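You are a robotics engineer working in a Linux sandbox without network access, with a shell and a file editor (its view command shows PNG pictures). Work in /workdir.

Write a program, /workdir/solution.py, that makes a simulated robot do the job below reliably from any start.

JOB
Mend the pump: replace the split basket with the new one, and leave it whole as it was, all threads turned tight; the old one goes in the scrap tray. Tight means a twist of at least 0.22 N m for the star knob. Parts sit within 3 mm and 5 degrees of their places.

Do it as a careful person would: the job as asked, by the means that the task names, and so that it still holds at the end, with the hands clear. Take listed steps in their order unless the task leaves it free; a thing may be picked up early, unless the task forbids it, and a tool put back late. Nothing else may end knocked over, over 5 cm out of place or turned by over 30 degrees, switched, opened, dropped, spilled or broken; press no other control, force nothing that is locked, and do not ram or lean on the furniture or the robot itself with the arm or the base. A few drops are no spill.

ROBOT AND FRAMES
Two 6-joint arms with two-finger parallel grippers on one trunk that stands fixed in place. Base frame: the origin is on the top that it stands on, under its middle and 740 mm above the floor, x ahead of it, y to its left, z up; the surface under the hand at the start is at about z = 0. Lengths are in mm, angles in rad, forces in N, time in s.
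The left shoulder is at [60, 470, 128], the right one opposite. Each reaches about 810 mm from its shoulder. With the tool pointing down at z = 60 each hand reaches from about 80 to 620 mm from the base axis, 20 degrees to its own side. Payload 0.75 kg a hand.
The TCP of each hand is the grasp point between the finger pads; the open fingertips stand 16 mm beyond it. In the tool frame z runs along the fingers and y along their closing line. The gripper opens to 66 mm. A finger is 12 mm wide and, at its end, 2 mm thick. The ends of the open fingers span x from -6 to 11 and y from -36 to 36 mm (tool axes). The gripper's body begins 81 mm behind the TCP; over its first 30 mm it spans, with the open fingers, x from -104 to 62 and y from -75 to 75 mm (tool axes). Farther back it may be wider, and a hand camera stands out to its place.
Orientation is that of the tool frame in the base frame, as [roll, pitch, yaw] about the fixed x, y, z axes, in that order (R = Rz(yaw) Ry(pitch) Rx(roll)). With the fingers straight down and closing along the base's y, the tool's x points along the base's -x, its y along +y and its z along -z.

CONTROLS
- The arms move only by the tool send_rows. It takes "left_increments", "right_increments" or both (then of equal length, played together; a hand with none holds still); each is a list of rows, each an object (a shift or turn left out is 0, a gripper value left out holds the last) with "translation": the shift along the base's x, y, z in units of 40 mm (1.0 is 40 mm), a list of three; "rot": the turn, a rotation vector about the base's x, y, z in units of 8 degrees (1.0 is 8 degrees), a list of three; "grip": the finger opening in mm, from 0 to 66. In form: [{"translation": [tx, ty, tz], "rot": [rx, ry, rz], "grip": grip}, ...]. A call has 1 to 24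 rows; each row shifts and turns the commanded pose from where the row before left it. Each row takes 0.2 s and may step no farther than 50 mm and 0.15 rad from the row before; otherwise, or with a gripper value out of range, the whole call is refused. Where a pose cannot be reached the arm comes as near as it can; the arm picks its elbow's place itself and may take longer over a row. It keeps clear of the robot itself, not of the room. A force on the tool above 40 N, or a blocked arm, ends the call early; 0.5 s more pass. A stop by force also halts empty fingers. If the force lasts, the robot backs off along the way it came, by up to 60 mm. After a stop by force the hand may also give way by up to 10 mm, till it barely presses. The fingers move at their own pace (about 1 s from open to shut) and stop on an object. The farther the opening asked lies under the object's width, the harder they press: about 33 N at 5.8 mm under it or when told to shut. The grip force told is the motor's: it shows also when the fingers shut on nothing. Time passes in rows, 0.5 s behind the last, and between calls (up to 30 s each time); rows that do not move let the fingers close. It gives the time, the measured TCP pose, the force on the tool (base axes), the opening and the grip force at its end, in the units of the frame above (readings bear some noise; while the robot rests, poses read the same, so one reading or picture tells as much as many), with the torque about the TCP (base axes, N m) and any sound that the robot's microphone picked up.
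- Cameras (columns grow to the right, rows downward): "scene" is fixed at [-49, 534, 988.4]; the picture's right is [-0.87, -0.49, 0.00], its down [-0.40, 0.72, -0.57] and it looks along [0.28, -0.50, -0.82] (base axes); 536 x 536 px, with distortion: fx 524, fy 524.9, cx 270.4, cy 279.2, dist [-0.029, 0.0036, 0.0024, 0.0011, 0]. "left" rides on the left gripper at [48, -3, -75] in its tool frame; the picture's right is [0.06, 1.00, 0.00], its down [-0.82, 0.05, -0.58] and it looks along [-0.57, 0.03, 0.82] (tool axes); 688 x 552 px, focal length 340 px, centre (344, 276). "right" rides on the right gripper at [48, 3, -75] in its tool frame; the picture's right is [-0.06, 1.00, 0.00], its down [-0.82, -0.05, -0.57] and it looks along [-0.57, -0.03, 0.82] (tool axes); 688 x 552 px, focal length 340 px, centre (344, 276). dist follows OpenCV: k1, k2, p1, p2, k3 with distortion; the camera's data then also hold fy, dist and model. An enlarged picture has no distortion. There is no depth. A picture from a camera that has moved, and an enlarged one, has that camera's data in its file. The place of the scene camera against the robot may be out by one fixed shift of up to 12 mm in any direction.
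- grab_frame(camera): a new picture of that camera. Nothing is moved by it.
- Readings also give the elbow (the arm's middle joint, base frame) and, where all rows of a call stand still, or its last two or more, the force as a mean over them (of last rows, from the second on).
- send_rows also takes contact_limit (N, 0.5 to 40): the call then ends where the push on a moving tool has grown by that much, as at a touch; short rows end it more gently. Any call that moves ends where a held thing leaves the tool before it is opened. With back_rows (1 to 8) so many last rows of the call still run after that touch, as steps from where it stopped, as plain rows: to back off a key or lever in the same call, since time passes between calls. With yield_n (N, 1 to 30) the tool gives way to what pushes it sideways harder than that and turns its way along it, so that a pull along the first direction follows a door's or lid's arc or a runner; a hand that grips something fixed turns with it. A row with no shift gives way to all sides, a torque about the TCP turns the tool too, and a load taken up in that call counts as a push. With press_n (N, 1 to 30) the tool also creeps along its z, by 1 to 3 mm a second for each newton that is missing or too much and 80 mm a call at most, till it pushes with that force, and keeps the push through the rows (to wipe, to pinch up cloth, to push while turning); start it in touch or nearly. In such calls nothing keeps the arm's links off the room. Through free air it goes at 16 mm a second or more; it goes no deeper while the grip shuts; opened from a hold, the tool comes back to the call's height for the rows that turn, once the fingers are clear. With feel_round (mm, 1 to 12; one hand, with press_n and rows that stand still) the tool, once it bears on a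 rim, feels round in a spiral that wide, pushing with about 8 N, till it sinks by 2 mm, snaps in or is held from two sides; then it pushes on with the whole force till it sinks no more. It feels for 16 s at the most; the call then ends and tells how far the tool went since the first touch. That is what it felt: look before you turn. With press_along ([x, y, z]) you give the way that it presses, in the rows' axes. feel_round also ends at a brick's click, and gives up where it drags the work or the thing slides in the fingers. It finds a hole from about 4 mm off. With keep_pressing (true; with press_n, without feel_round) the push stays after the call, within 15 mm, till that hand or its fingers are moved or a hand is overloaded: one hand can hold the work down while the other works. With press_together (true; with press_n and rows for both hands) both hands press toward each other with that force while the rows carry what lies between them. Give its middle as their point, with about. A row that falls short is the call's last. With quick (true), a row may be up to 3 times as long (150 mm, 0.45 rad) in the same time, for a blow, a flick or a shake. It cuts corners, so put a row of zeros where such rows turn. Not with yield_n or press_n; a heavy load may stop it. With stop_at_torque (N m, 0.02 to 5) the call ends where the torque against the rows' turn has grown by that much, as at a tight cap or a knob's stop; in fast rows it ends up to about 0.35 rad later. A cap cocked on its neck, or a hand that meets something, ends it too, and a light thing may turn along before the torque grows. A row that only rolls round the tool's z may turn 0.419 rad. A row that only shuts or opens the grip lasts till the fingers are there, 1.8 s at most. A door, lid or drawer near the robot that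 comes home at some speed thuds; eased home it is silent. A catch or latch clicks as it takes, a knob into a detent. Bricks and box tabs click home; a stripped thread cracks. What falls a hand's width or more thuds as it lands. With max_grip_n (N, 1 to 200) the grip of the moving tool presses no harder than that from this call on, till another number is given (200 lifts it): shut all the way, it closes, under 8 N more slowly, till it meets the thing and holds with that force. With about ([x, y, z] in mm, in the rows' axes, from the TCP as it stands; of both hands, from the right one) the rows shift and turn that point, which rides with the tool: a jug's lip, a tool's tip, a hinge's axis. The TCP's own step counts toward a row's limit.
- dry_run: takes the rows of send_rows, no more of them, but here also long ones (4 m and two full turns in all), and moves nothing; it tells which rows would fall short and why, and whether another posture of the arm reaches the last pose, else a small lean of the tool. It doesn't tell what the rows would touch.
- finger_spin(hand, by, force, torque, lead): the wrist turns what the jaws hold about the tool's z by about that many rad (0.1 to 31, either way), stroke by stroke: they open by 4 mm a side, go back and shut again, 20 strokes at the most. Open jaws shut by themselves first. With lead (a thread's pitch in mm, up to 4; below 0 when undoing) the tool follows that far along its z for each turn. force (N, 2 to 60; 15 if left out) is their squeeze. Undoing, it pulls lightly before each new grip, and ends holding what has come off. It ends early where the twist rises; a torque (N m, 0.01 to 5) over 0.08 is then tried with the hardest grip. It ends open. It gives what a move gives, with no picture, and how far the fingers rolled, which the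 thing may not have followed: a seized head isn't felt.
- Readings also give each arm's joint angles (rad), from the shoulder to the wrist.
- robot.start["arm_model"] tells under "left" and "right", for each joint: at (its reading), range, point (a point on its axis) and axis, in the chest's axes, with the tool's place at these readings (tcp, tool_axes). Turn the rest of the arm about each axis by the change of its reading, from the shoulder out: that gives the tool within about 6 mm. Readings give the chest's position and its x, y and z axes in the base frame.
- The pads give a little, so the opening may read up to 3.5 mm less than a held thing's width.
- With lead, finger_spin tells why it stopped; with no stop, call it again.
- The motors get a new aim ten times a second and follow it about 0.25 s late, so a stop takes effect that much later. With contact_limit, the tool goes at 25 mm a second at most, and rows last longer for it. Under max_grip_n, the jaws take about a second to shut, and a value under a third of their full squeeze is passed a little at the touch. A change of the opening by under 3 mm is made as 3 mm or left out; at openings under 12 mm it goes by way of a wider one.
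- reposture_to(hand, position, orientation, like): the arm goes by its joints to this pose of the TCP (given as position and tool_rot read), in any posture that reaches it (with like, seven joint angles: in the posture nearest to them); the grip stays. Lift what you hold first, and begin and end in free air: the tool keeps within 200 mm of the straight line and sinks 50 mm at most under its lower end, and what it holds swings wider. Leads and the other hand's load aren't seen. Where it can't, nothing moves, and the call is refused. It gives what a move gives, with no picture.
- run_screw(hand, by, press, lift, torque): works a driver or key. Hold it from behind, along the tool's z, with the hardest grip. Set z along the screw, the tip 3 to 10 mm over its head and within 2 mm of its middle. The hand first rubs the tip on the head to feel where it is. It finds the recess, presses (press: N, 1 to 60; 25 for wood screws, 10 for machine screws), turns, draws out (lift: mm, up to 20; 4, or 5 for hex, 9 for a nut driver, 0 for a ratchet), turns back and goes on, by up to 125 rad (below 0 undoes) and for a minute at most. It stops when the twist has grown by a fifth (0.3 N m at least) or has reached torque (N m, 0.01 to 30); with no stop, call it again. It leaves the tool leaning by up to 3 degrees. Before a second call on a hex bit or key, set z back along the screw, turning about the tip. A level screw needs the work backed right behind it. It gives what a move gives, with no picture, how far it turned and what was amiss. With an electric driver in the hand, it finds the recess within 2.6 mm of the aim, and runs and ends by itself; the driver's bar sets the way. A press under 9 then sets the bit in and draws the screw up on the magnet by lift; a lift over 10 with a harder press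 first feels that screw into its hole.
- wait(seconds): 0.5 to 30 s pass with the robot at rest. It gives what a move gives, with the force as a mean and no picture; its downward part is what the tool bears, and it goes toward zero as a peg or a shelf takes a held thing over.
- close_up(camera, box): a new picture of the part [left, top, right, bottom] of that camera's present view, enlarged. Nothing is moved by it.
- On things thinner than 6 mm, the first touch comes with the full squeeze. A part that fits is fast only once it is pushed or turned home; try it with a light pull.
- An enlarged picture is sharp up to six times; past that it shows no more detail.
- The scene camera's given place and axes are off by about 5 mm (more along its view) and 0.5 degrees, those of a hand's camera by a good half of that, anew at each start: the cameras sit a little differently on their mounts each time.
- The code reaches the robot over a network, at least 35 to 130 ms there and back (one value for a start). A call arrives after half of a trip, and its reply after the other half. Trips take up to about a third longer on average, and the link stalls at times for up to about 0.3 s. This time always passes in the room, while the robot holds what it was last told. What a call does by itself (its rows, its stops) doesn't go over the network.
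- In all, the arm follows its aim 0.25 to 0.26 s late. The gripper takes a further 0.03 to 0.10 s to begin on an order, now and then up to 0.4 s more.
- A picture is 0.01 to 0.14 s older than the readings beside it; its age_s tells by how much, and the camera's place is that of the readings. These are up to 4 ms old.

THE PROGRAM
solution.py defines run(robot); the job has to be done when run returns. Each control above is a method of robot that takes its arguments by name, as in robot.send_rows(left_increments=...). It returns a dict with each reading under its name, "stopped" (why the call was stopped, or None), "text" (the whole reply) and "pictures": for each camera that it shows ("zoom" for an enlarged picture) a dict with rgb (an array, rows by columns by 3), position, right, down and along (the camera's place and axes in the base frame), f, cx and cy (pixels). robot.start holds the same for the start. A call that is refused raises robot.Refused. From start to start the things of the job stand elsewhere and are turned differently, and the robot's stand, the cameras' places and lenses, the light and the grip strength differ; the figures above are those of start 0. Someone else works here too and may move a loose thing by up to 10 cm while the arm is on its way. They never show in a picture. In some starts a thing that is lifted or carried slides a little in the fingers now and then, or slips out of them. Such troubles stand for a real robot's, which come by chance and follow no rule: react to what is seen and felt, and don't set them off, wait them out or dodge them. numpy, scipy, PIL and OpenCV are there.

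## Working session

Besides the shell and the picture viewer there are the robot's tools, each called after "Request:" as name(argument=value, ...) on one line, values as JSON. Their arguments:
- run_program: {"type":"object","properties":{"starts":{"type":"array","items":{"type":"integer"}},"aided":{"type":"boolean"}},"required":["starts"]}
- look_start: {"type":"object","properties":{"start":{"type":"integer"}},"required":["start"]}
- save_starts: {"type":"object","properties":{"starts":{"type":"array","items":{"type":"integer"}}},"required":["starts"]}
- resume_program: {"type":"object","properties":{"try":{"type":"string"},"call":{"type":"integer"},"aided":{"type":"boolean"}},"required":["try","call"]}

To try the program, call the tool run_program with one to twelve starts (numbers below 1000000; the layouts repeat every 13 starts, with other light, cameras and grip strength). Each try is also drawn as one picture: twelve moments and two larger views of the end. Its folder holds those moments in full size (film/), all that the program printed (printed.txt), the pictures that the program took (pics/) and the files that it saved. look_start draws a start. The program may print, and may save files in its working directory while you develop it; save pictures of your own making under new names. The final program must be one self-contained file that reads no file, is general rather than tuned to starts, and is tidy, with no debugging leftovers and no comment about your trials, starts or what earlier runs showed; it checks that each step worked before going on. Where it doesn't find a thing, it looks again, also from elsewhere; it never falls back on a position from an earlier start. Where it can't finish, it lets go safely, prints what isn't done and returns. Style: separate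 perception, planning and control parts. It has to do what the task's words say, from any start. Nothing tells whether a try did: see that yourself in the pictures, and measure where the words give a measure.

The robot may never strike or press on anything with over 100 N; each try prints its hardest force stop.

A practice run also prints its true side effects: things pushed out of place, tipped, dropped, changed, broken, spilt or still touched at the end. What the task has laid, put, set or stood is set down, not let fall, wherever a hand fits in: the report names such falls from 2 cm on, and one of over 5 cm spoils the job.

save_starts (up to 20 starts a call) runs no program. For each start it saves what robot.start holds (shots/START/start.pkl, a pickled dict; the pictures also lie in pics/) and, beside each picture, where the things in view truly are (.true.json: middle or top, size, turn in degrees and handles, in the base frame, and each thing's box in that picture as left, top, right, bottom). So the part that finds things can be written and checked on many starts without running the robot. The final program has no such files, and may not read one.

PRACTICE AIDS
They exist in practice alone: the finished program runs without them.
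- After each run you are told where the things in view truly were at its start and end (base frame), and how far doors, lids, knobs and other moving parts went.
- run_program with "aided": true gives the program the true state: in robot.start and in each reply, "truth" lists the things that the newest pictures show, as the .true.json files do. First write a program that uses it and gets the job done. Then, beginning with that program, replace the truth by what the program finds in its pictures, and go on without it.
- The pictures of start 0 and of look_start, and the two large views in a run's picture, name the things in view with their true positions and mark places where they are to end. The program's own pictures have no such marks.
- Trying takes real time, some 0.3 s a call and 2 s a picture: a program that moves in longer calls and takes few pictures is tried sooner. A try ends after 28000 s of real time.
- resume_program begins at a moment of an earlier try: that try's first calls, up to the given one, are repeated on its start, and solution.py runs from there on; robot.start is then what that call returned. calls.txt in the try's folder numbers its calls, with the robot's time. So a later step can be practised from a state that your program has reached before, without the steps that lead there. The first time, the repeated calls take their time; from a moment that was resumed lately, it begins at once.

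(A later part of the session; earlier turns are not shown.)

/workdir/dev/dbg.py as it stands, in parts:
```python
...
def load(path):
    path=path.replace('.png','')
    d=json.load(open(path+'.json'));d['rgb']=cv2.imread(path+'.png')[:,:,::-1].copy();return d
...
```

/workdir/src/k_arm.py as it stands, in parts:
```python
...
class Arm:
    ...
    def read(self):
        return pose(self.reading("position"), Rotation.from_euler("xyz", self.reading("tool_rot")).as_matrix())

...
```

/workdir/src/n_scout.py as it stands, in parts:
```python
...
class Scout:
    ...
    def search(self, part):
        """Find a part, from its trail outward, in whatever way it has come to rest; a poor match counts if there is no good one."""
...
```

```bash
cd /workdir; cat src/k_arm.py
```

```text
# =============================================================================
# Control: one arm
# =============================================================================


class Mishap(Exception):
    """Something went wrong that another try may put right."""


class Failure(Exception):
    """The job can't go on."""


class Friction:
    """Learns where each joint comes to rest against its aim.

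    A Kalman filter for each joint: an offset, a sag under the arm's weight, and the
    slack by which the joint trails its aim in the direction in which it last moved.
    """

    SIZE = np.array([1.2, 3.0, 2.0, 1.3, 1.5, 1.3]) / 1000   # scatter of a joint's stopping place, rad

    def __init__(self):
        self.state = np.array([[0, 0, 3], [4, 12, 19], [2, 3, 6], [0, 0, 3], [0, 0, 4], [0, 0, 3.5]]) / 1000
        self.doubt = np.array([np.diag((size * np.array([1.5, 1.5, 1.5])) ** 2) for size in self.SIZE])

    @staticmethod
    def terms(burden, way):
        return np.c_[np.ones(6), burden / 500, -way]

    def lag(self, burden, way):
        return (self.state * self.terms(burden, way)).sum(1)

    def learn(self, burden, way, miss, travel):
        """Take in by how much a move missed; after a long one the joints' swing has a part in that."""
        self.doubt[:, 0, 0] += self.SIZE ** 2 * (0.06 + 0.3 * min(travel, 1.0))
        self.doubt[:, 2, 2] += self.SIZE ** 2 * 0.02
        for joint in np.flatnonzero(way):
            terms = self.terms(burden, way)[joint]
            shared = self.doubt[joint] @ terms
            gain = shared / (terms @ shared + (self.SIZE[joint] * min(1 + 12 * travel, 6)) ** 2)
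            self.state[joint] += gain * np.clip(miss[joint], -0.015, 0.015)
            self.doubt[joint] -= np.outer(gain, shared)


class Arm:
    """Moves one arm in true poses, making up for its joints' friction and its pose error."""

    def __init__(self, robot, side):
        self.robot, self.side = robot, side
        self.chain = Chain(robot.start, side)
        self.error = HandError(self.chain)
        self.friction = Friction()
        self.reply = robot.start
        self.mount = inverse(self.read) @ View(robot.start["pictures"][side]).frame   # of the camera
        self.samples = [robot.start["pictures"][side]]
        self.aim = None     # the commanded pose, while it is known
        self.load = 0.0     # weight in the hand, N

    # --- readings ---

    def reading(self, name):
        return self.reply[f"{self.side}_{name}"]

    @property
    def read(self):
        return pose(self.reading("position"), Rotation.from_euler("xyz", self.reading("tool_rot")).as_matrix())

    @property
    def q(self):
        return self.chain.angles(self.read)

    @property
    def opening(self):
        return self.reading("gripper_width")

    @property
    def twist(self):
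        """The torque that the hand exerts about its fingers' direction."""
        return -float(self.read[:3, 2] @ self.reading("torque"))

    @property
    def tool(self):
        """The true pose of the tool, as well as it is known."""
        read = self.read
        return nudge(self.error.at(self.q, self.load), read[:3, 3]) @ read

    def to_read(self, tool):
        """What the motors read when the tool truly is at this pose."""
        read = tool
        for _ in range(3):
            error = self.error.at(self.chain.angles(read), self.load)
            read = pose(tool[:3, 3] - error[:3], rotation(-error[3:]) @ tool[:3, :3])
        return read

    # --- commands ---

    def send(self, steps, grip=None, **options):
        """Play pose steps as rows, after a row that sets the grip; tells whether a torque limit ended them."""
        rows = [{"translation": [float(v) for v in step[:3] / 40], "rot": [float(v) for v in step[3:] / (8 * DEG)]}
                for step in steps]
        if grip is not None:
            rows.insert(0, {"grip": float(grip)})
        for step in steps:
            self.aim = nudge(step, self.aim[:3, 3]) @ self.aim
        for first in range(0, len(rows), 24):
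            try:
                self.reply = self.robot.send_rows(**{f"{self.side}_increments": rows[first:first + 24]}, **options)
            except self.robot.Refused as refusal:
                self.aim = None
                raise Mishap(str(refusal)) from refusal
            stopped, short = self.reply["stopped"], any("out of reach" in key for key in self.reply)
            if stopped or short:
                self.aim = None
                if stopped and "stop_at_torque" in options and "torque" in stopped:
                    return True
                if stopped and "arm on something" in stopped:
                    raise Failure(f"the {self.side} arm is blocked")
                raise Mishap(stopped or f"the {self.side} arm fell short")
        return False

    def sync(self):
        """Give the arm an absolute aim where it is, if its commanded pose is not known."""
        if self.aim is None:
            self.aim = self.chain.tool(self.q - self.friction.lag(self.chain.burden(self.q), np.zeros(6)))
            angles = Rotation.from_matrix(self.aim[:3, :3]).as_euler("xyz")
            with suppress(self.robot.Refused):
                self.reply = self.robot.reposture_to(hand=self.side, position=self.aim[:3, 3].tolist(),
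                                                     orientation=angles.tolist(), like=list(self.reading("joint angles")))

    def drive(self, postures, free=True, **options):
        """Go through joint angles, one set a row, each joint's aim leading it by its slack; like send.

        The lead is taken out at the end, or the joints would creep on. Their friction is
        learnt from where they end, unless the way may not be free and they got stuck.
        """
        self.sync()
        begin = due = self.q
        aims, way = [], np.zeros(6)
        for wanted in postures:
            moves = np.abs(wanted - due) > 0.0006
            way, due = np.where(moves, np.sign(wanted - due), way), np.where(moves, wanted, due)
            aims.append(due - self.friction.lag(self.chain.burden(due), way))
        burden, before, steps = self.chain.burden(due), self.aim, []
        for aim in aims + aims[-1:] * 2 + [due - self.friction.lag(burden, np.zeros(6))]:
            after = self.chain.tool(self.chain.allowed(aim))
            step = difference(after, before)
            parts = math.ceil(max(length(step[:3]) / 48, length(step[3:]) / 0.145, 1e-9))
            steps += [step / parts] * parts
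            before = after
        if self.send(steps, **options):
            return True
        miss = self.q - due
        if free and np.abs(miss).max() > 0.04:
            self.aim = None
        elif free or length(miss[1:3]) < 0.5 * length((due - begin)[1:3]):
            self.friction.learn(burden, way, miss, length((due - begin)[1:3]))
        return False

    @staticmethod
    def shares(change, pace):
        """How far along a move each row ends, with a soft start and stop."""
        count = max(1, math.ceil(1.3 * max(length(change[:3]) / pace, length(change[3:]) / min(0.14, pace / 150))))
        shares = np.arange(1, count + 1) / count
        return shares - 0.05 * np.sin(TURN * shares)

    def glide(self, goal, pace=12.0, free=True):
        """Move the tool straight to a true pose, at most pace mm a row."""
        begin = self.read
        change = difference(self.to_read(goal), begin)
        self.drive([self.chain.angles(nudge(change * share, begin[:3, 3]) @ begin) for share in self.shares(change, pace)], free)

    def sweep(self, goals, pace=38.0):
        """Go by the joints through true poses."""
        postures = [self.q]
        for goal in goals:
            begin, end = postures[-1], self.chain.angles(self.to_read(goal))
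            change = self.chain.jacobian((begin + end) / 2) @ (end - begin)
            postures += [begin + (end - begin) * share for share in self.shares(change, pace)]
        self.drive(postures[1:])

    def trim(self, goal, point=(0, 0, 0), free=True):
        """Make a small move to a true pose, with most care for a point of the tool.

        A big joint that has little to do stays put and the wrist makes up for it.
        """
        q = self.q
        wanted = self.chain.angles(self.to_read(goal)) - q
        held = np.abs(wanted) < [0.003, 0.004, 0.003, 0, 0, 0]
        jacobian = self.chain.jacobian(q)
        jacobian[:3] += np.cross(jacobian[3:].T, goal[:3, :3] @ point).T
        jacobian *= np.array([1, 1, 0.3, 50, 50, 90])[:, None]
        change = np.zeros(6)
        change[~held] = np.linalg.lstsq(jacobian[:, ~held], jacobian @ wanted, rcond=0.02)[0]
        self.drive([q + change / 2, q + change], free)

    def is_at(self, goal, within, point=(0, 0, 0)):
        """Whether a point of the tool is within so many mm of its place sideways, and the rest near enough."""
        tool = self.tool
        miss, turn = transform(goal, point) - transform(tool, point), difference(goal, tool)[3:]
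        return (length(miss[:2]) < within and abs(miss[2]) < within + 1.2
                and abs(turn[2]) < within / 90 and length(turn[:2]) < (0.6 + within / 2) * DEG)

    def settle(self, goal, within=1.0, point=(0, 0, 0), tries=6):
        """Creep up to a true pose."""
        for _ in range(tries):
            if self.is_at(goal, within, point):
                return
            if length(goal[:3, 3] - self.tool[:3, 3]) > 8:
                self.glide(goal)
            else:
                self.trim(goal, point)

    def relax(self):
        """Stop pressing."""
        self.drive([self.q], free=False)

    def roll(self, angle, pace=0.41, **options):
        """Turn the wrist alone about the tool's z; tells whether a torque limit ended that."""
        self.sync()
        count = max(1, math.ceil(abs(angle) / pace))
        return self.send([np.r_[0, 0, 0, self.aim[:3, 2] * angle / count]] * count, **options)

    def orbit(self, pivot, angle, pace, press, **options):
        """Turn the tool, aiming press mm too low, clockwise about the vertical through pivot; like roll."""
        begin, change = shifted(self.tool, -UP * press), np.r_[0, 0, 0, -UP * angle]
        tools = [nudge(change * share, pivot) @ begin for share in self.shares(change, 150 * pace)]
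        return self.drive([self.chain.angles(self.to_read(tool)) for tool in tools], False, **options)

    def grip(self, opening, force=200):
        self.send([], grip=opening, max_grip_n=force)
        return self.opening

    # --- camera ---

    def picture(self):
        return self.robot.grab_frame(camera=self.side)["pictures"][self.side]

    def view(self):
        """A new picture from the hand's camera, with the fingers masked out."""
        tool = self.tool
        view = View(self.picture(), tool @ self.mount)
        mask_fingers(view, tool, self.opening)
        return view

    def calibrate(self):
        """Find how the camera sits on the hand, with one more picture of the open fingers; tells whether that worked."""
        self.samples.append(self.picture())
        mount = camera_mount(self.samples, self.mount)
        if mount is not None:
            self.mount = mount
        return mount is not None

    def match(self, view, shape, frame, drift, others=()):
        """Fit an upright shape in the hand's picture.

        drift (mm, degrees) is how far the thing may lie from frame on its level. Gives the
        fit and the covariances of the hand's error and of the drift, about the TCP.
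        """
        pivot = self.tool[:3, 3]
        own = self.error.doubt(self.q, self.load) + spread(0.3, 0.3, 0.3, 0.1, 0.1, 0.1)
        lever = np.eye(6)
        lever[:3, 3:] = np.cross(np.eye(3), pivot - frame[:3, 3]).T
        loose = lever @ spread(drift[0], drift[0], 0, 0, 0, drift[1]) @ lever.T
        depth = max(80.0, view.project(transform(frame, shape.edges[:, :3].mean(0)))[1])
        radius = 1000 * math.sqrt(np.trace(own[3:, 3:])) + 1000 * math.sqrt(np.trace((own + loose)[:3, :3]) / 3) / depth
        return search_shape(view, shape, frame, 2 * own + loose, pivot, others, int(np.clip(radius, 9, 120))), own, loose

    def locate(self, view, shape, frame, drift, others=(), support=0.55):
        """The frame of an upright shape in the hand's picture, or None where it isn't within the drift.

        What is seen is shared between the thing's place and the hand's error, and the
        view's own pose is corrected.
        """
        tool = self.tool
        fit, own, loose = self.match(view, shape, frame, drift, others)
        if not fit.is_good(support) or fit.merit < 1.9 or len(visible_edges(view, shape, frame, others)) < 20:
            return None
        noise = np.linalg.inv(fit.information / 3 + np.linalg.inv(100 * (own + loose))) + spread(0.15, 0.15, 0.15, 0.05, 0.05, 0.05)
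        seen = difference(fit.frame @ inverse(frame) @ tool, tool)
        share = np.linalg.solve(own + loose + noise, seen)
        if seen @ share > 40:
            return None
        self.error.learn(self.q, self.load, difference(frame @ inverse(fit.frame) @ tool, self.read), noise + loose)
        view.frame = self.tool @ self.mount
        return levelled(nudge(loose @ share, tool[:3, 3]) @ frame, frame[2, 3])
```

```bash
cd /workdir; cat > /tmp/q.py <<'E'
import pickle,sys,numpy as np
L=pickle.load(open(f'/workdir/runs/{sys.argv[1]}/log.pkl','rb'))
a,b=int(sys.argv[2]),int(sys.argv[3])
for n,name,k,r in L:
    if a<=n<=b:
        side='left' if 'left_increments' in k else 'right'
        rows=k.get(side+'_increments',[])
        print(n,name,side,len(rows),{x:y for x,y in k.items() if 'incr' not in x},'sum',np.round(40*np.sum([x.get('translation',[0,0,0]) for x in rows],0),1) if rows else '',[x['grip'] for x in rows if 'grip' in x])
        print('    ',r.get(side+'_position'),r.get(side+'_gripper_width'),r.get(side+'_finger_force'),r.get(side+'_force'),r.get('stopped'))
        T=r.get('truth');
        if T is not None:
            T=T['things'] if isinstance(T,dict) else T
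            print('    ',[(t.get('centre'),t.get('tilt')) for t in T if t['name']==(sys.argv[4] if len(sys.argv)>4 else 'star knob')])
E
python3 /tmp/q.py 034_start145 244 249; grep -h "comes_off" runs/034_start*/notes.txt | wc -l
cat > /tmp/co.py <<'E'
import re,glob,sys
out=[]
for d in sorted(sum([glob.glob(f'/workdir/runs/{r}_start*') for r in sys.argv[1:]],[])):
    try: L=open(d+'/notes.txt').read().split('\n')
    except: continue
    z0=None
    for i,l in enumerate(L):
        m=re.search(r'clasp p \[\s*(\S+)\s+(\S+)\s+(\S+)\s*\]',l)
        if m: z0=float(m.group(3));j=i
        m=re.search(r'comes_off (\w+) p \[\s*(\S+)\s+(\S+)\s+(\S+)\s*\].* w (\S+)',l)
        if m:
            left=any('left the tool' in x for x in L[j:i])
            out.append((m.group(1),left,round(float(m.group(4))-z0,1),d[-12:],l[:4]))
for key in (('True',False),('True',True),('False',False),('False',True)):
    v=sorted(o[2] for o in out if o[:2]==key); print(key,len(v),v[:12],v[-12:])
print([o for o in out if o[:2]==('False',False)])
E
python3 /tmp/co.py 034 033 032 030 028 027
```

```text
244 send_rows right 5 {} sum [-0.8 -0.5 -1.5] []
     [342.3, -20.6, 250.5] 55.2 0.1 [1.7, 3.7, 1.9] None
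     [([342.0, -15.0, 245.0], 0)]
245 send_rows right 12 {'max_grip_n': 8, 'stop_at_torque': 0.42} sum [-0.  -0.4  0.1] [0.0]
     [342.1, -21.5, 253.1] 38.9 5.6 [0.0, -0.7, 0.0] None
     [([341.0, -16.0, 245.0], 2)]
246 send_rows right 1 {'max_grip_n': 2} sum [0 0 0] [0.0]
     [342.2, -21.6, 253.2] 38.9 3.7 [0.2, 2.0, 0.0] None
     [([341.0, -16.0, 245.0], 2)]
247 send_rows right 10 {} sum [-0.7 -0.6 27.6] []
     [343.1, -19.7, 273.1] 38.4 3.5 [3.5, 6.6, 2.8] None
     [([342.0, -14.0, 247.0], 1)]
248 send_rows right 1 {'max_grip_n': 200} sum [0 0 0] [55.5]
     [342.9, -19.6, 273.3] 55.2 0.0 [2.9, 4.7, 2.4] None
     [([455.0, 137.0, 35.0], 76)]
249 send_rows right 12 {} sum [ 1.8  1.8 -7.5] [55.5]
     [344.4, -18.9, 270.4] 55.2 0.1 [2.6, 5.4, 3.3] None
     [([420.0, 183.0, 24.0], 90)]
55
('True', False) 130 [19.8, 21.6, 22.1, 22.7, 22.7, 23.5, 23.6, 24.4, 24.8, 24.8, 24.9, 24.9] [29.2, 29.3, 29.6, 30.0, 30.2, 30.4, 30.5, 30.5, 30.8, 30.9, 31.3, 32.4]
('True', True) 0 [] []
('False', False) 1 [20.0] [20.0]
('False', True) 118 [20.2, 21.6, 22.5, 22.7, 22.7, 23.0, 23.0, 23.1, 23.3, 23.5, 23.5, 23.8] [27.7, 27.8, 27.8, 28.0, 28.1, 28.2, 28.3, 28.3, 28.8, 29.2, 29.7, 32.0]
[('False', False, 20.0, '034_start145', ' 248')]
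```

```bash
cd /workdir; for s in "143 326" "149 336" "150 350" "146 598"; do set -- $s; echo "== $1"; awk -v n=$2 '$1>=n-7 && $1<=n+14' runs/034_start$1/notes.txt | grep -v "swept\|settled\|fit free\| -> " | cut -c1-210 | head -22; done
```

```text
== 143
 319    plan right tilt 20 cost 17 None
 319    # find pump
 321      match right (1.5, 0.5) 0.86/383 [ 0.1 -0.2 -0.4 -0.1 -0.   0.1] pic 72
 321    pump [ 262.6   -5.1    0.  -100.4    0. ] true [([529.0, -443.0, 26.0], -165.0, 0)] [([240.0, -79.0, 117.0], -102.0, 0)]
 321    # find strainer lid
 323      match right (12, 5) 0.87/159 [-0.3  2.   0.4 -0.  -0.1 -0. ] pic 73
 323    strainer lid believed [ 541.  -437.5   25.5 -163.5    0. ] true [([529.0, -443.0, 26.0], -165.0, 0)]
 323    plan right tilt 20 cost 16 None
 323    # take right
 323     # reach right
 326        match right (4, 2) 0.14/114 [-0.4  1.  -0.1 -0.   0.   0. ] pic 74
 326       !! Mishap see_closely the strainer lid is not where it was
 326   # EMPTY HAND
 328   # TRACK strainer lid
 328    # SEARCH strainer lid
 330     sightings [ 541.  -437.5    0. ] 250 pic 75 0.93/160 [ 464.6 -376.7   26.2   -0.     0.8] | 0.71/160 [ 461.8 -378.5   26.3 -173.3    6.4] | 0.57/145 [ 457.7 -382.8   37.1   59.2   16.5]
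 332      sightings [ 464.6 -376.7   26.2] 100 pic 76 0.95/156 [ 465.6 -377.5   25.6    0.     0.3] | 0.70/160 [ 465.  -377.7   30.    -0.     3.2] | 0.69/154 [ 464.3 -377.9   28.4   -0.     0.4]
 332       match right (25, 6) 0.95/155 [-0.  -0.   0.1  0.1 -0.1 -0. ] pic 76
 332     INSPECT True 0.96 standing
 332     strainer lid believed [ 465.6 -377.5   25.5    0.     0. ] true [([454.0, -382.0, 26.0], -174.0, 0)]
 332   strainer lid believed [ 465.6 -377.5   25.5    0.     0. ] true [([454.0, -382.0, 26.0], -174.0, 0)]
 333    plan right tilt 16 cost 47 None
== 149
 329    plan right tilt 16 cost 14 None
 329    # find pump
 331      match right (1.5, 0.5) 0.84/356 [-0.3 -0.6 -0.3 -0.1  0.  -0.1] pic 73
 331    pump [265.9 -28.4   0.  -85.8   0. ] true [([522.0, -400.0, 26.0], -171.0, 0)] [([272.0, -103.0, 117.0], -84.0, 0)]
 331    # find strainer lid
 333      match right (12, 5) 0.92/158 [ 0.9 -2.6  0.  -0.3 -0.1 -0. ] pic 74
 333    strainer lid believed [ 522.9 -402.1   25.5 -171.9    0. ] true [([522.0, -400.0, 26.0], -171.0, 0)]
 333    plan right tilt 16 cost 14 None
 333    # take right
 333     # reach right
 336        match right (4, 2) 0.20/113 [10.5  8.   0.2  0.1 -0.   0. ] pic 75
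 336       !! Mishap see_closely the strainer lid is not where it was
 336   # EMPTY HAND
 338   # TRACK strainer lid
 338    # SEARCH strainer lid
 340     sightings [ 522.9 -402.1    0. ] 250 pic 76 0.97/146 [ 619.  -396.9   25.4   -0.     0.4] | 0.82/149 [ 617.7 -397.1   30.7 -175.5    8.6] | 0.61/143 [ 608.5 -403.1   38.9   72.    19.3]
 342      sightings [ 619.  -396.9   25.4] 100 pic 77 0.98/150 [ 617.7 -392.6   25.2    0.     0.6] | 0.74/151 [ 616.9 -393.3   29.6    0.     2.7] | 0.73/146 [ 616.  -393.    28.4   -0.     1. ]
 342       match right (25, 6) 0.96/149 [-0.   0.1 -0.3 -0.2 -0.1  0. ] pic 77
 342     INSPECT True 0.98 standing
 342     strainer lid believed [ 617.7 -392.6   25.5    0.     0. ] true [([618.0, -390.0, 26.0], -169.0, 0)]
 342   strainer lid believed [ 617.7 -392.6   25.5    0.     0. ] true [([618.0, -390.0, 26.0], -169.0, 0)]
 343    plan right tilt 12 cost 35 None
== 150
 343    plan right tilt 0 cost 0 None
 343    # find pump
 345      match right (1.5, 0.5) 0.82/393 [ 0.8 -0.5 -0.2 -0.  -0.   0.1] pic 74
 345    pump [220.4 -66.3   0.  -40.2   0. ] true [([564.0, -295.0, 26.0], -89.0, 0)] [([278.0, -112.0, 117.0], -39.0, 0)]
 345    # find strainer lid
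 347      match right (12, 5) 0.93/154 [ 0.5 -0.2  0.6  0.  -0.1 -0. ] pic 75
 347    strainer lid believed [ 561.  -299.7   25.5  -89.7    0. ] true [([564.0, -295.0, 26.0], -89.0, 0)]
 347    plan right tilt 0 cost 0 None
 347    # take right
 347     # reach right
 350        match right (4, 2) 0.14/125 [ 4.9 15.4 -0.2 -0.  -0.   0.1] pic 76
 350       !! Mishap see_closely the strainer lid is not where it was
 350   # EMPTY HAND
 352   # TRACK strainer lid
 352    # SEARCH strainer lid
 354     sightings [ 561.  -299.7    0. ] 250 pic 77 0.95/146 [ 587.  -228.4   24.8   -0.     0.3] | 0.68/155 [ 582.7 -230.8   38.  -149.    16.9] | 0.62/143 [ 579.8 -229.7   29.4   -4.    17.8]
 356      sightings [ 587.  -228.4   24.8] 100 pic 78 0.89/146 [ 585.6 -227.6   26.3    0.     0. ] | 0.88/146 [ 585.6 -227.6   26.3    0.     0. ] | 0.64/146 [ 582.3 -228.6   31.7   -0.     1. ]
 356       match right (25, 6) 0.89/146 [ 0.1  0.   0.5  0.  -0.1 -0. ] pic 78
 356     INSPECT True 0.88 standing
 356     strainer lid believed [ 585.6 -227.6   25.5   -0.     0. ] true [([588.0, -223.0, 26.0], -88.0, 0)]
 356   strainer lid believed [ 585.6 -227.6   25.5   -0.     0. ] true [([588.0, -223.0, 26.0], -88.0, 0)]
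 357    plan right tilt 8 cost 15 None
== 146
 593      match left (1.5, 0.5) 0.86/283 [ 0.5 -0.1  0.1 -0.   0.   0.1] pic 112
 593    pump [206.1 -34.5   0.  -97.3   0. ] true [([211.0, -38.0, 184.0], 102.0, 0)] [([200.0, -111.0, 117.0], -98.0, 0)]
 593    # find star knob
 595      match left (12, 5) 0.76/91 [ 1.8  1.7  1.   0.  -0.1  0.8] pic 113
 595    star knob believed [402.6 360.5  13.4 -10.7   0. ] true [([409.0, 356.0, 15.0], -11.0, 0), ([293.0, -50.0, 237.0], -114.0, 0)]
 595    plan left tilt 8 cost 21 None
 595    # take left
 595     # reach left
 598        match left (4, 2) 0.00/84 [-0.   0.1 -0.   0.   0.   0. ] pic 114
 598       !! Mishap see_closely the star knob is not where it was
 598   # EMPTY HAND
 600   # TRACK star knob
 600    # SEARCH star knob
 602     sightings [402.6 360.5   0. ] 250 pic 115 1.00/152 [319.  363.7  23.1  42.2   2. ] | 1.00/152 [319.1 363.7  23.2 -17.4   2.3] | 0.99/151 [319.1 363.9  23.1  41.7   1.7]
 604      sightings [319.  363.7  23.1] 100 pic 116 0.94/143 [318.6 363.4  17.8 -16.9   6.2] | 0.94/143 [318.5 363.4  17.9  43.1   5.7] | 0.66/116 [ 317.3  363.2   31.7 -136.3  174. ]
 604       match left (25, 6) 0.72/90 [-2.1 -0.2  1.9 -0.  -0.1 -0.7] pic 116
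 604     INSPECT True 0.94 standing
 604     star knob believed [318.6 363.   13.4 -17.6   0. ] true [([325.0, 358.0, 15.0], -18.0, 0), ([293.0, -50.0, 237.0], -114.0, 0)]
 604   star knob believed [318.6 363.   13.4 -17.6   0. ] true [([325.0, 358.0, 15.0], -18.0, 0), ([293.0, -50.0, 237.0], -114.0, 0)]
 605    plan left tilt 8 cost 24 None
 605    # find pump
 607      match left (1.5, 0.5) 0.87/342 [ 0.1 -0.2  0.  -0.   0.  -0. ] pic 118
```

```bash
cd /workdir; cat src/a_geom.py src/b_shape.py src/c_parts.py
```

```text
import math
from collections import namedtuple
from contextlib import suppress
from dataclasses import dataclass, field
from functools import lru_cache
from itertools import islice, product

import cv2
import numpy as np
from scipy.sparse.csgraph import dijkstra
from scipy.spatial.transform import Rotation

# =============================================================================
# Geometry.  Poses are 4 x 4 matrices; lengths are in mm, angles in rad.
# =============================================================================

DEG, TURN = math.pi / 180, 2 * math.pi
UP = np.array([0.0, 0.0, 1.0])


def rotation(vector):
    return Rotation.from_rotvec(vector).as_matrix()


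def rotation_vector(matrix):
    return Rotation.from_matrix(matrix).as_rotvec()


def turn_y(angle):
    c, s = math.cos(angle), math.sin(angle)
    return np.array([[c, 0, s], [0, 1, 0], [-s, 0, c]])


def turn_z(angle):
    c, s = math.cos(angle), math.sin(angle)
    return np.array([[c, -s, 0], [s, c, 0], [0, 0, 1]])


def pose(position=(0, 0, 0), axes=None):
    result = np.eye(4)
    result[:3, 3] = position
    if axes is not None:
        result[:3, :3] = axes
    return result


def upright(x, y, z=0.0, yaw=0.0):
    return pose((x, y, z), rotation(UP * yaw))


def levelled(frame, z):
    """The upright frame at height z over or under frame."""
    return upright(frame[0, 3], frame[1, 3], z, yaw_of(frame))


def inverse(frame):
    return pose(-frame[:3, :3].T @ frame[:3, 3], frame[:3, :3].T)


def transform(frame, points):
    return np.asarray(points, float) @ frame[:3, :3].T + frame[:3, 3]


def within(frame, points):
    """Points in a frame's own axes."""
    return (points - frame[:3, 3]) @ frame[:3, :3]


def shifted(frame, shift):
    return pose(frame[:3, 3] + shift, frame[:3, :3])


def nudge(change, pivot):
    """The motion that turns by change[3:] about pivot and then shifts by change[:3]."""
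    turn = rotation(change[3:])
    return pose(pivot + change[:3] - turn @ pivot, turn)


def difference(goal, frame):
    """Shift and rotation vector that take frame to goal."""
    return np.r_[goal[:3, 3] - frame[:3, 3], rotation_vector(goal[:3, :3] @ frame[:3, :3].T)]


def yaw_of(frame):
    return math.atan2(frame[1, 0], frame[0, 0])


def lean_of(frame):
    return math.acos(np.clip(frame[2, 2], -1, 1))


def bearing(vector):
    return math.atan2(vector[1], vector[0])


def wrap(angle, period=TURN):
    return (angle + period / 2) % period - period / 2


def length(vector):
    return float(np.linalg.norm(vector))


def spread(*deviations):
    """Covariance of a pose from its deviations: three in mm, three in degrees."""
    return np.diag((np.array(deviations, float) * [1, 1, 1, DEG, DEG, DEG]) ** 2)



# =============================================================================
# Perception: shapes made of edges and solids
# =============================================================================

ANY, BRIGHT, RED, YELLOW, DARK = range(5)   # how a face differs from what lies past its edge

Cylinder = namedtuple("Cylinder", "radius bottom top bore cue frame")
Box = namedtuple("Box", "low high frame")


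@dataclass
class Shape:
    """Edges to look for, and solids that hide things and are kept clear of.

    An edge point is a row: position (3), tangent (3), direction off its face (3), cue.
    """
    edges: np.ndarray = field(default_factory=lambda: np.zeros((0, 10)))
    cylinders: list = field(default_factory=list)
    boxes: list = field(default_factory=list)

    def __add__(self, other):
        return Shape(np.vstack([self.edges, other.edges]), self.cylinders + other.cylinders, self.boxes + other.boxes)

    def placed(self, frame):
        edges = self.edges.copy()
        edges[:, :9] = (edges[:, :9].reshape(-1, 3) @ frame[:3, :3].T).reshape(-1, 9)
        edges[:, :3] += frame[:3, 3]
        return Shape(edges, *([s._replace(frame=frame @ s.frame) for s in solids] for solids in (self.cylinders, self.boxes)))

    def edges_from(self, eye):
        """All edge points, with the outlines of the cylinders that have a cue, as seen from eye."""
        rows = [self.edges]
        for c in self.cylinders:
            offset = within(c.frame, eye)[:2]
            for side in (-1, 1) if c.cue is not None and length(offset) > 2 * c.radius else ():
                out = turn_z(bearing(offset) + side * math.acos(c.radius / length(offset)))[:, 0]
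                rows.append(line(c.radius * out + UP * c.bottom, c.radius * out + UP * c.top, out, c.cue, 2.5).placed(c.frame).edges)
        return np.vstack(rows)

    def hides(self, eye, points, slack=0.8):
        """Which points lie behind the solids, seen from eye (all in the shape's frame)."""
        hidden = np.zeros(len(points), bool)

        def slab(start, ray, low, high):
            ray = np.where(np.abs(ray) < 1e-9, 1e-9, ray)
            a, b = (low + slack - start) / ray, (high - slack - start) / ray
            return np.minimum(a, b), np.maximum(a, b)

        for c in self.cylinders:
            start, ray = within(c.frame, points), (eye - points) @ c.frame[:3, :3]
            a = (ray[:, :2] ** 2).sum(1) + 1e-9
            b = (start[:, :2] * ray[:, :2]).sum(1)

            def inside(radius):
                root = np.sqrt(np.maximum(b * b - a * ((start[:, :2] ** 2).sum(1) - radius ** 2), 0))
                return (-b - root) / a, (-b + root) / a

            (low, high), (near, far) = slab(start[:, 2], ray[:, 2], c.bottom, c.top), inside(c.radius - slack)
            enter, leave = np.maximum(np.maximum(low, near), 0), np.minimum(np.minimum(high, far), 1)
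            blocked = enter < leave
            if c.bore:
                near, far = inside(c.bore + slack)
                blocked &= (enter < near) | (far < leave)
            hidden |= blocked
        for low, high, frame in self.boxes:
            enter, leave = slab(within(frame, points), (eye - points) @ frame[:3, :3], low, high)
            hidden |= np.maximum(enter.max(1), 0) < np.minimum(leave.min(1), 1)
        return hidden

    def gap(self, points):
        """Distances from points to the nearest solid, below 0 inside one."""
        def distance(beyond):
            return np.linalg.norm(np.maximum(beyond, 0), axis=-1) + np.minimum(beyond.max(-1), 0)

        gaps = np.full(points.shape[:-1], 1e4)
        for c in self.cylinders:
            local = within(c.frame, points)
            gaps = np.minimum(gaps, distance(np.stack([np.hypot(local[..., 0], local[..., 1]) - c.radius,
                                                       np.maximum(c.bottom - local[..., 2], local[..., 2] - c.top)], -1)))
        for low, high, frame in self.boxes:
            local = within(frame, points)
            gaps = np.minimum(gaps, distance(np.maximum(low - local, local - high)))
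        return gaps

    def skin(self, step=22.0):
        """Points on the surfaces of the solids."""
        def marks(low, high):
            return np.linspace(low, high, math.ceil((high - low) / step) + 1)

        points = []
        for c in self.cylinders:
            levels = [(c.radius, z) for z in marks(c.bottom, c.top)] + [(r, c.bottom) for r in marks(0, c.radius)[:-1]]
            points += list(transform(c.frame, [(r * math.cos(a), r * math.sin(a), z) for r, z in levels for a in
                                               np.linspace(0, TURN, max(1, math.ceil(TURN * r / step)), endpoint=False)]))
        for low, high, frame in self.boxes:
            grid = np.stack(np.meshgrid(*map(marks, low, high)), -1).reshape(-1, 3)
            points += list(transform(frame, grid[((grid == low) | (grid == high)).any(1)]))
        return np.array(points)


def curve(points, tangents, outs, cue):
    rows = np.zeros((len(points), 10))
    rows[:, :3], rows[:, 3:6], rows[:, 6:9], rows[:, 9] = points, tangents, outs, cue
    return Shape(rows)


def line(start, end, out, cue, step=4.0):
    start, end = np.array(start, float), np.array(end, float)
    count = max(2, round(length(end - start) / step))
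    share = (np.arange(count)[:, None] + 0.5) / count
    return curve(start + share * (end - start), (end - start) / length(end - start), out, cue)


def ring(radius, z, cue, count, centre=(0, 0), hole=False):
    """A level circle: the outer edge of a face, or with hole its inner edge."""
    angle = (np.arange(count) + 0.5) * TURN / count
    out = np.c_[np.cos(angle), np.sin(angle), np.zeros(count)]
    return curve(radius * out + (*centre, z), np.cross(UP, out), -out if hole else out, cue)


def rectangle(half_x, half_y, z, cue, step=4.0, corner=0.0):
    shape = Shape()
    for s in (-1, 1):
        shape += line((s * half_x, corner - half_y, z), (s * half_x, half_y - corner, z), (s, 0, 0), cue, step)
        shape += line((corner - half_x, s * half_y, z), (half_x - corner, s * half_y, z), (0, s, 0), cue, step)
    return shape


def cylinder(radius, bottom, top, centre=(0, 0), cue=None, bore=0.0):
    return Shape(cylinders=[Cylinder(radius, bottom, top, bore, cue, pose((*centre, 0)))])


def box(low, high):
    return Shape(boxes=[Box(np.array(low, float), np.array(high, float), np.eye(4))])


def joined(shapes):
    return sum(shapes, Shape())


# =============================================================================
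# Perception: the parts.  Each frame lies in the middle of the part's underside;
# the pump's lies on the table under the strainer pot, x toward the motor.
# =============================================================================

STUD_Y, STUD_TOP, RIM_Z = 84.0, 233.6, 165.0
BASKET_Z, LID_Z, BAR_Z, KNOB_Z = 53.0, 158.0, 209.0, 223.0
TRAY_FLOOR, TRAY_RIM, TAB_LENGTH = 4.0, 35.0, 40.0
PITCH, THREAD = 1.25, 7.5   # of the studs; a knob comes free that far over its seat


def star(z, cue):
    def outline(a):
        return (18.43 + 1.52 * np.cos(6 * a))[:, None] * np.c_[np.cos(a), np.sin(a), np.zeros(len(a))]
    angle = (np.arange(60) + 0.5) * math.pi / 30
    tangent = outline(angle + 1e-3) - outline(angle - 1e-3)
    tangent /= np.linalg.norm(tangent, axis=1)[:, None]
    return curve(outline(angle) + UP * z, tangent, np.cross(tangent, UP), cue)


def stud(y):
    return (cylinder(6.5, 170, 208.7, (0, y), ANY) + ring(6.5, 208.7, ANY, 12, (0, y))
            + cylinder(4, 208.7, STUD_TOP - 1, (0, y), ANY) + ring(3.1, STUD_TOP, ANY, 10, (0, y)))


KNOB = star(26.9, ANY) + star(15.1, RED) + cylinder(18, 14, 27.5) + cylinder(10.7, 0, 13, cue=RED)
BAR = (rectangle(100, 13, 14, ANY, 5) + box((-100, -13, 0), (100, 13, 14))
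       + joined(ring(4.8, 14, ANY, 12, (s * STUD_Y, 0), hole=True) for s in (-1, 1)))
LID = (ring(65.9, 13.4, ANY, 72) + ring(47.9, 13.4, ANY, 48) + cylinder(66, 6, 13.4) + cylinder(52, 0, 6)
       + cylinder(42, 13, 29) + cylinder(17.6, 32, 51, cue=ANY) + ring(17.6, 51, ANY, 24))
BASKET = (ring(51, 100, ANY, 60) + ring(39.7, 100, BRIGHT, 48, hole=True) + rectangle(19.7, 4.6, 126, ANY, 3, 2)
          + joined(line((s * 22, t * 4.1, 99.5), (s * 38, t * 4.1, 99.5), (0, t, 0), BRIGHT, 2.5)
                   for s in (-1, 1) for t in (-1, 1))
          + box((-20, -4.6, 97), (20, 4.6, 126)) + cylinder(51, 96, 99.5) + cylinder(41, 0, 96))
TRAY = (rectangle(80, 80, TRAY_RIM, YELLOW, 7, 10) + rectangle(74.5, 74.5, 1, YELLOW, 7, 10)
        + box((-74.5, -74.5, 0), (74.5, 74.5, TRAY_FLOOR))
        + joined((box((70, -74.5, 0), (74.5, 74.5, 25)) + box((72, -79, 25), (79, 79, TRAY_RIM))).placed(upright(0, 0, 0, side * TURN / 4))
                 for side in range(4)))
PUMP = (ring(27, 174.4, BRIGHT, 36, (97.9, 0)) + ring(16.7, 174.4, BRIGHT, 24, (97.9, 0), hole=True)
        + stud(STUD_Y) + stud(-STUD_Y) + cylinder(27, 140, 174, (97.9, 0))
        + cylinder(67, 0, RIM_Z, bore=54) + box((-12, 66, 145), (12, 96, RIM_Z)) + box((-12, -96, 145), (12, -66, RIM_Z))
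        + box((-90, -28, 60), (-60, 28, 135)) + box((60, -72, 0), (130, 72, 150)) + box((130, -62, 0), (236, 62, 160)))
OPEN_POT = ring(67, RIM_Z, ANY, 72)

# With the sides that show once a part has fallen over
WHOLE_KNOB = (KNOB + star(26.9, RED) + ring(10.7, 0, RED, 30) + ring(4.2, 0, BRIGHT, 24, hole=True)
              + cylinder(18.5, 15, 27, cue=RED))
WHOLE_BASKET = (Shape(BASKET.edges, boxes=BASKET.boxes) + cylinder(51, 96, 99.5) + ring(51, 96, ANY, 60) + ring(34.5, 0, ANY, 48)
                + joined(cylinder(35.2 + z / 10, z, z + 12, cue=ANY) for z in range(0, 96, 12))
                + joined(line((s * 20, t * 4.6, 102), (s * 20, t * 4.6, 124), (s, t, 0), ANY, 2) for s in (-1, 1) for t in (-1, 1)))


@dataclass(frozen=True, eq=False)
class Kind:
    """What a loose part looks like and how it is held."""
    shape: Shape
    period: float          # the turn after which it looks the same; 0 for a round one
    handle: float = 0.0    # the height on it at which the pads take it
    depth: float = 0.0     # the tool's z there
    width: float = 0.0     # the opening that the fingers read on it
    flat: bool = False     # whether it can only be taken across its y
    weight: float = 0.5    # N
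    entry: float = 0.0     # how far over its place on the pump its close fit begins
    play: float = 0.0      # how far it may be off sideways there
    support: float = 0.55  # the least share of its edges that a true fit finds
    proof: float = 0.7     # the share that a chance match hardly finds
    whole: Shape = None    # what it looks like when it does not stand upright
    leans: tuple = ()      # the angles, in degrees, at which it may lie on a level top
    props: tuple = ()      # more angles at which to look for it, propped on other things

    @property
    def middle(self):
        return UP * self.shape.edges[:, 2].max() / 2

    def resting(self, lean):
        """Its frame when it leans by so much on a level top, with its middle over the origin."""
        axes = turn_y(lean * DEG)
        return pose(-(axes @ self.middle) * (1, 1, 0) - UP * (self.whole.skin(8) @ axes[2]).min(), axes)


STAR_KNOB = Kind(KNOB, TURN / 6, handle=21, depth=5, width=38.5, weight=0.2, entry=3.1, play=1.0,
                 proof=0.62, whole=WHOLE_KNOB, leans=(0, 57, 90, 180))
CLAMP_BAR = Kind(BAR, math.pi, handle=8.5, depth=11, width=25.6, flat=True, weight=2.0, entry=24.6, play=1.0,
                 support=0.75, proof=0.88, whole=BAR, leans=(0,), props=(12,))
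STRAINER_LID = Kind(LID, 0.0, handle=43.5, depth=8, width=35, weight=1.5, entry=7.0, play=1.5,
                    support=0.65, proof=0.84, whole=LID, leans=(0,), props=(20, 40))
STRAINER_BASKET = Kind(BASKET, math.pi, handle=115, depth=5, width=8.5, flat=True, entry=16.0, play=2.0,
                       whole=WHOLE_BASKET, leans=(0, 82), props=(36, 62))
SCRAP_TRAY = Kind(TRAY, TURN / 4)


@dataclass(eq=False)
class Part:
    name: str
    kind: Kind
    seat: np.ndarray = None     # where it belongs, in the pump's frame
    mount: np.ndarray = None    # where it is in the pump's frame, while it is on the pump
    frame: np.ndarray = None    # where it stands or lies, while it is neither on the pump nor held
    berth: np.ndarray = None    # the place on the table that is kept for it
    trail: np.ndarray = None    # the point at which it was last known to be
    tight: bool = False         # whether it has been tightened, for a knob
    cramped: bool = False       # whether it stands too near other things

    @property
    def fallen(self):
        """Whether it lies somewhere, rather than stands free on the table or in the tray."""
        return self.frame is not None and (self.cramped or lean_of(self.frame) > DEG or self.frame[2, 3] > TRAY_FLOOR)

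    @property
    def rolls(self):
        """Whether it is a fallen basket, which turns in the fingers till they have its tab flat or by its ends."""
        return self.fallen and self.kind is STRAINER_BASKET and lean_of(self.frame) > 30 * DEG

    @property
    def flat(self):
        return self.kind.flat and not self.rolls

    @property
    def width(self):
        """The most that the fingers may read on it."""
        return TAB_LENGTH if self.rolls else self.kind.width
```

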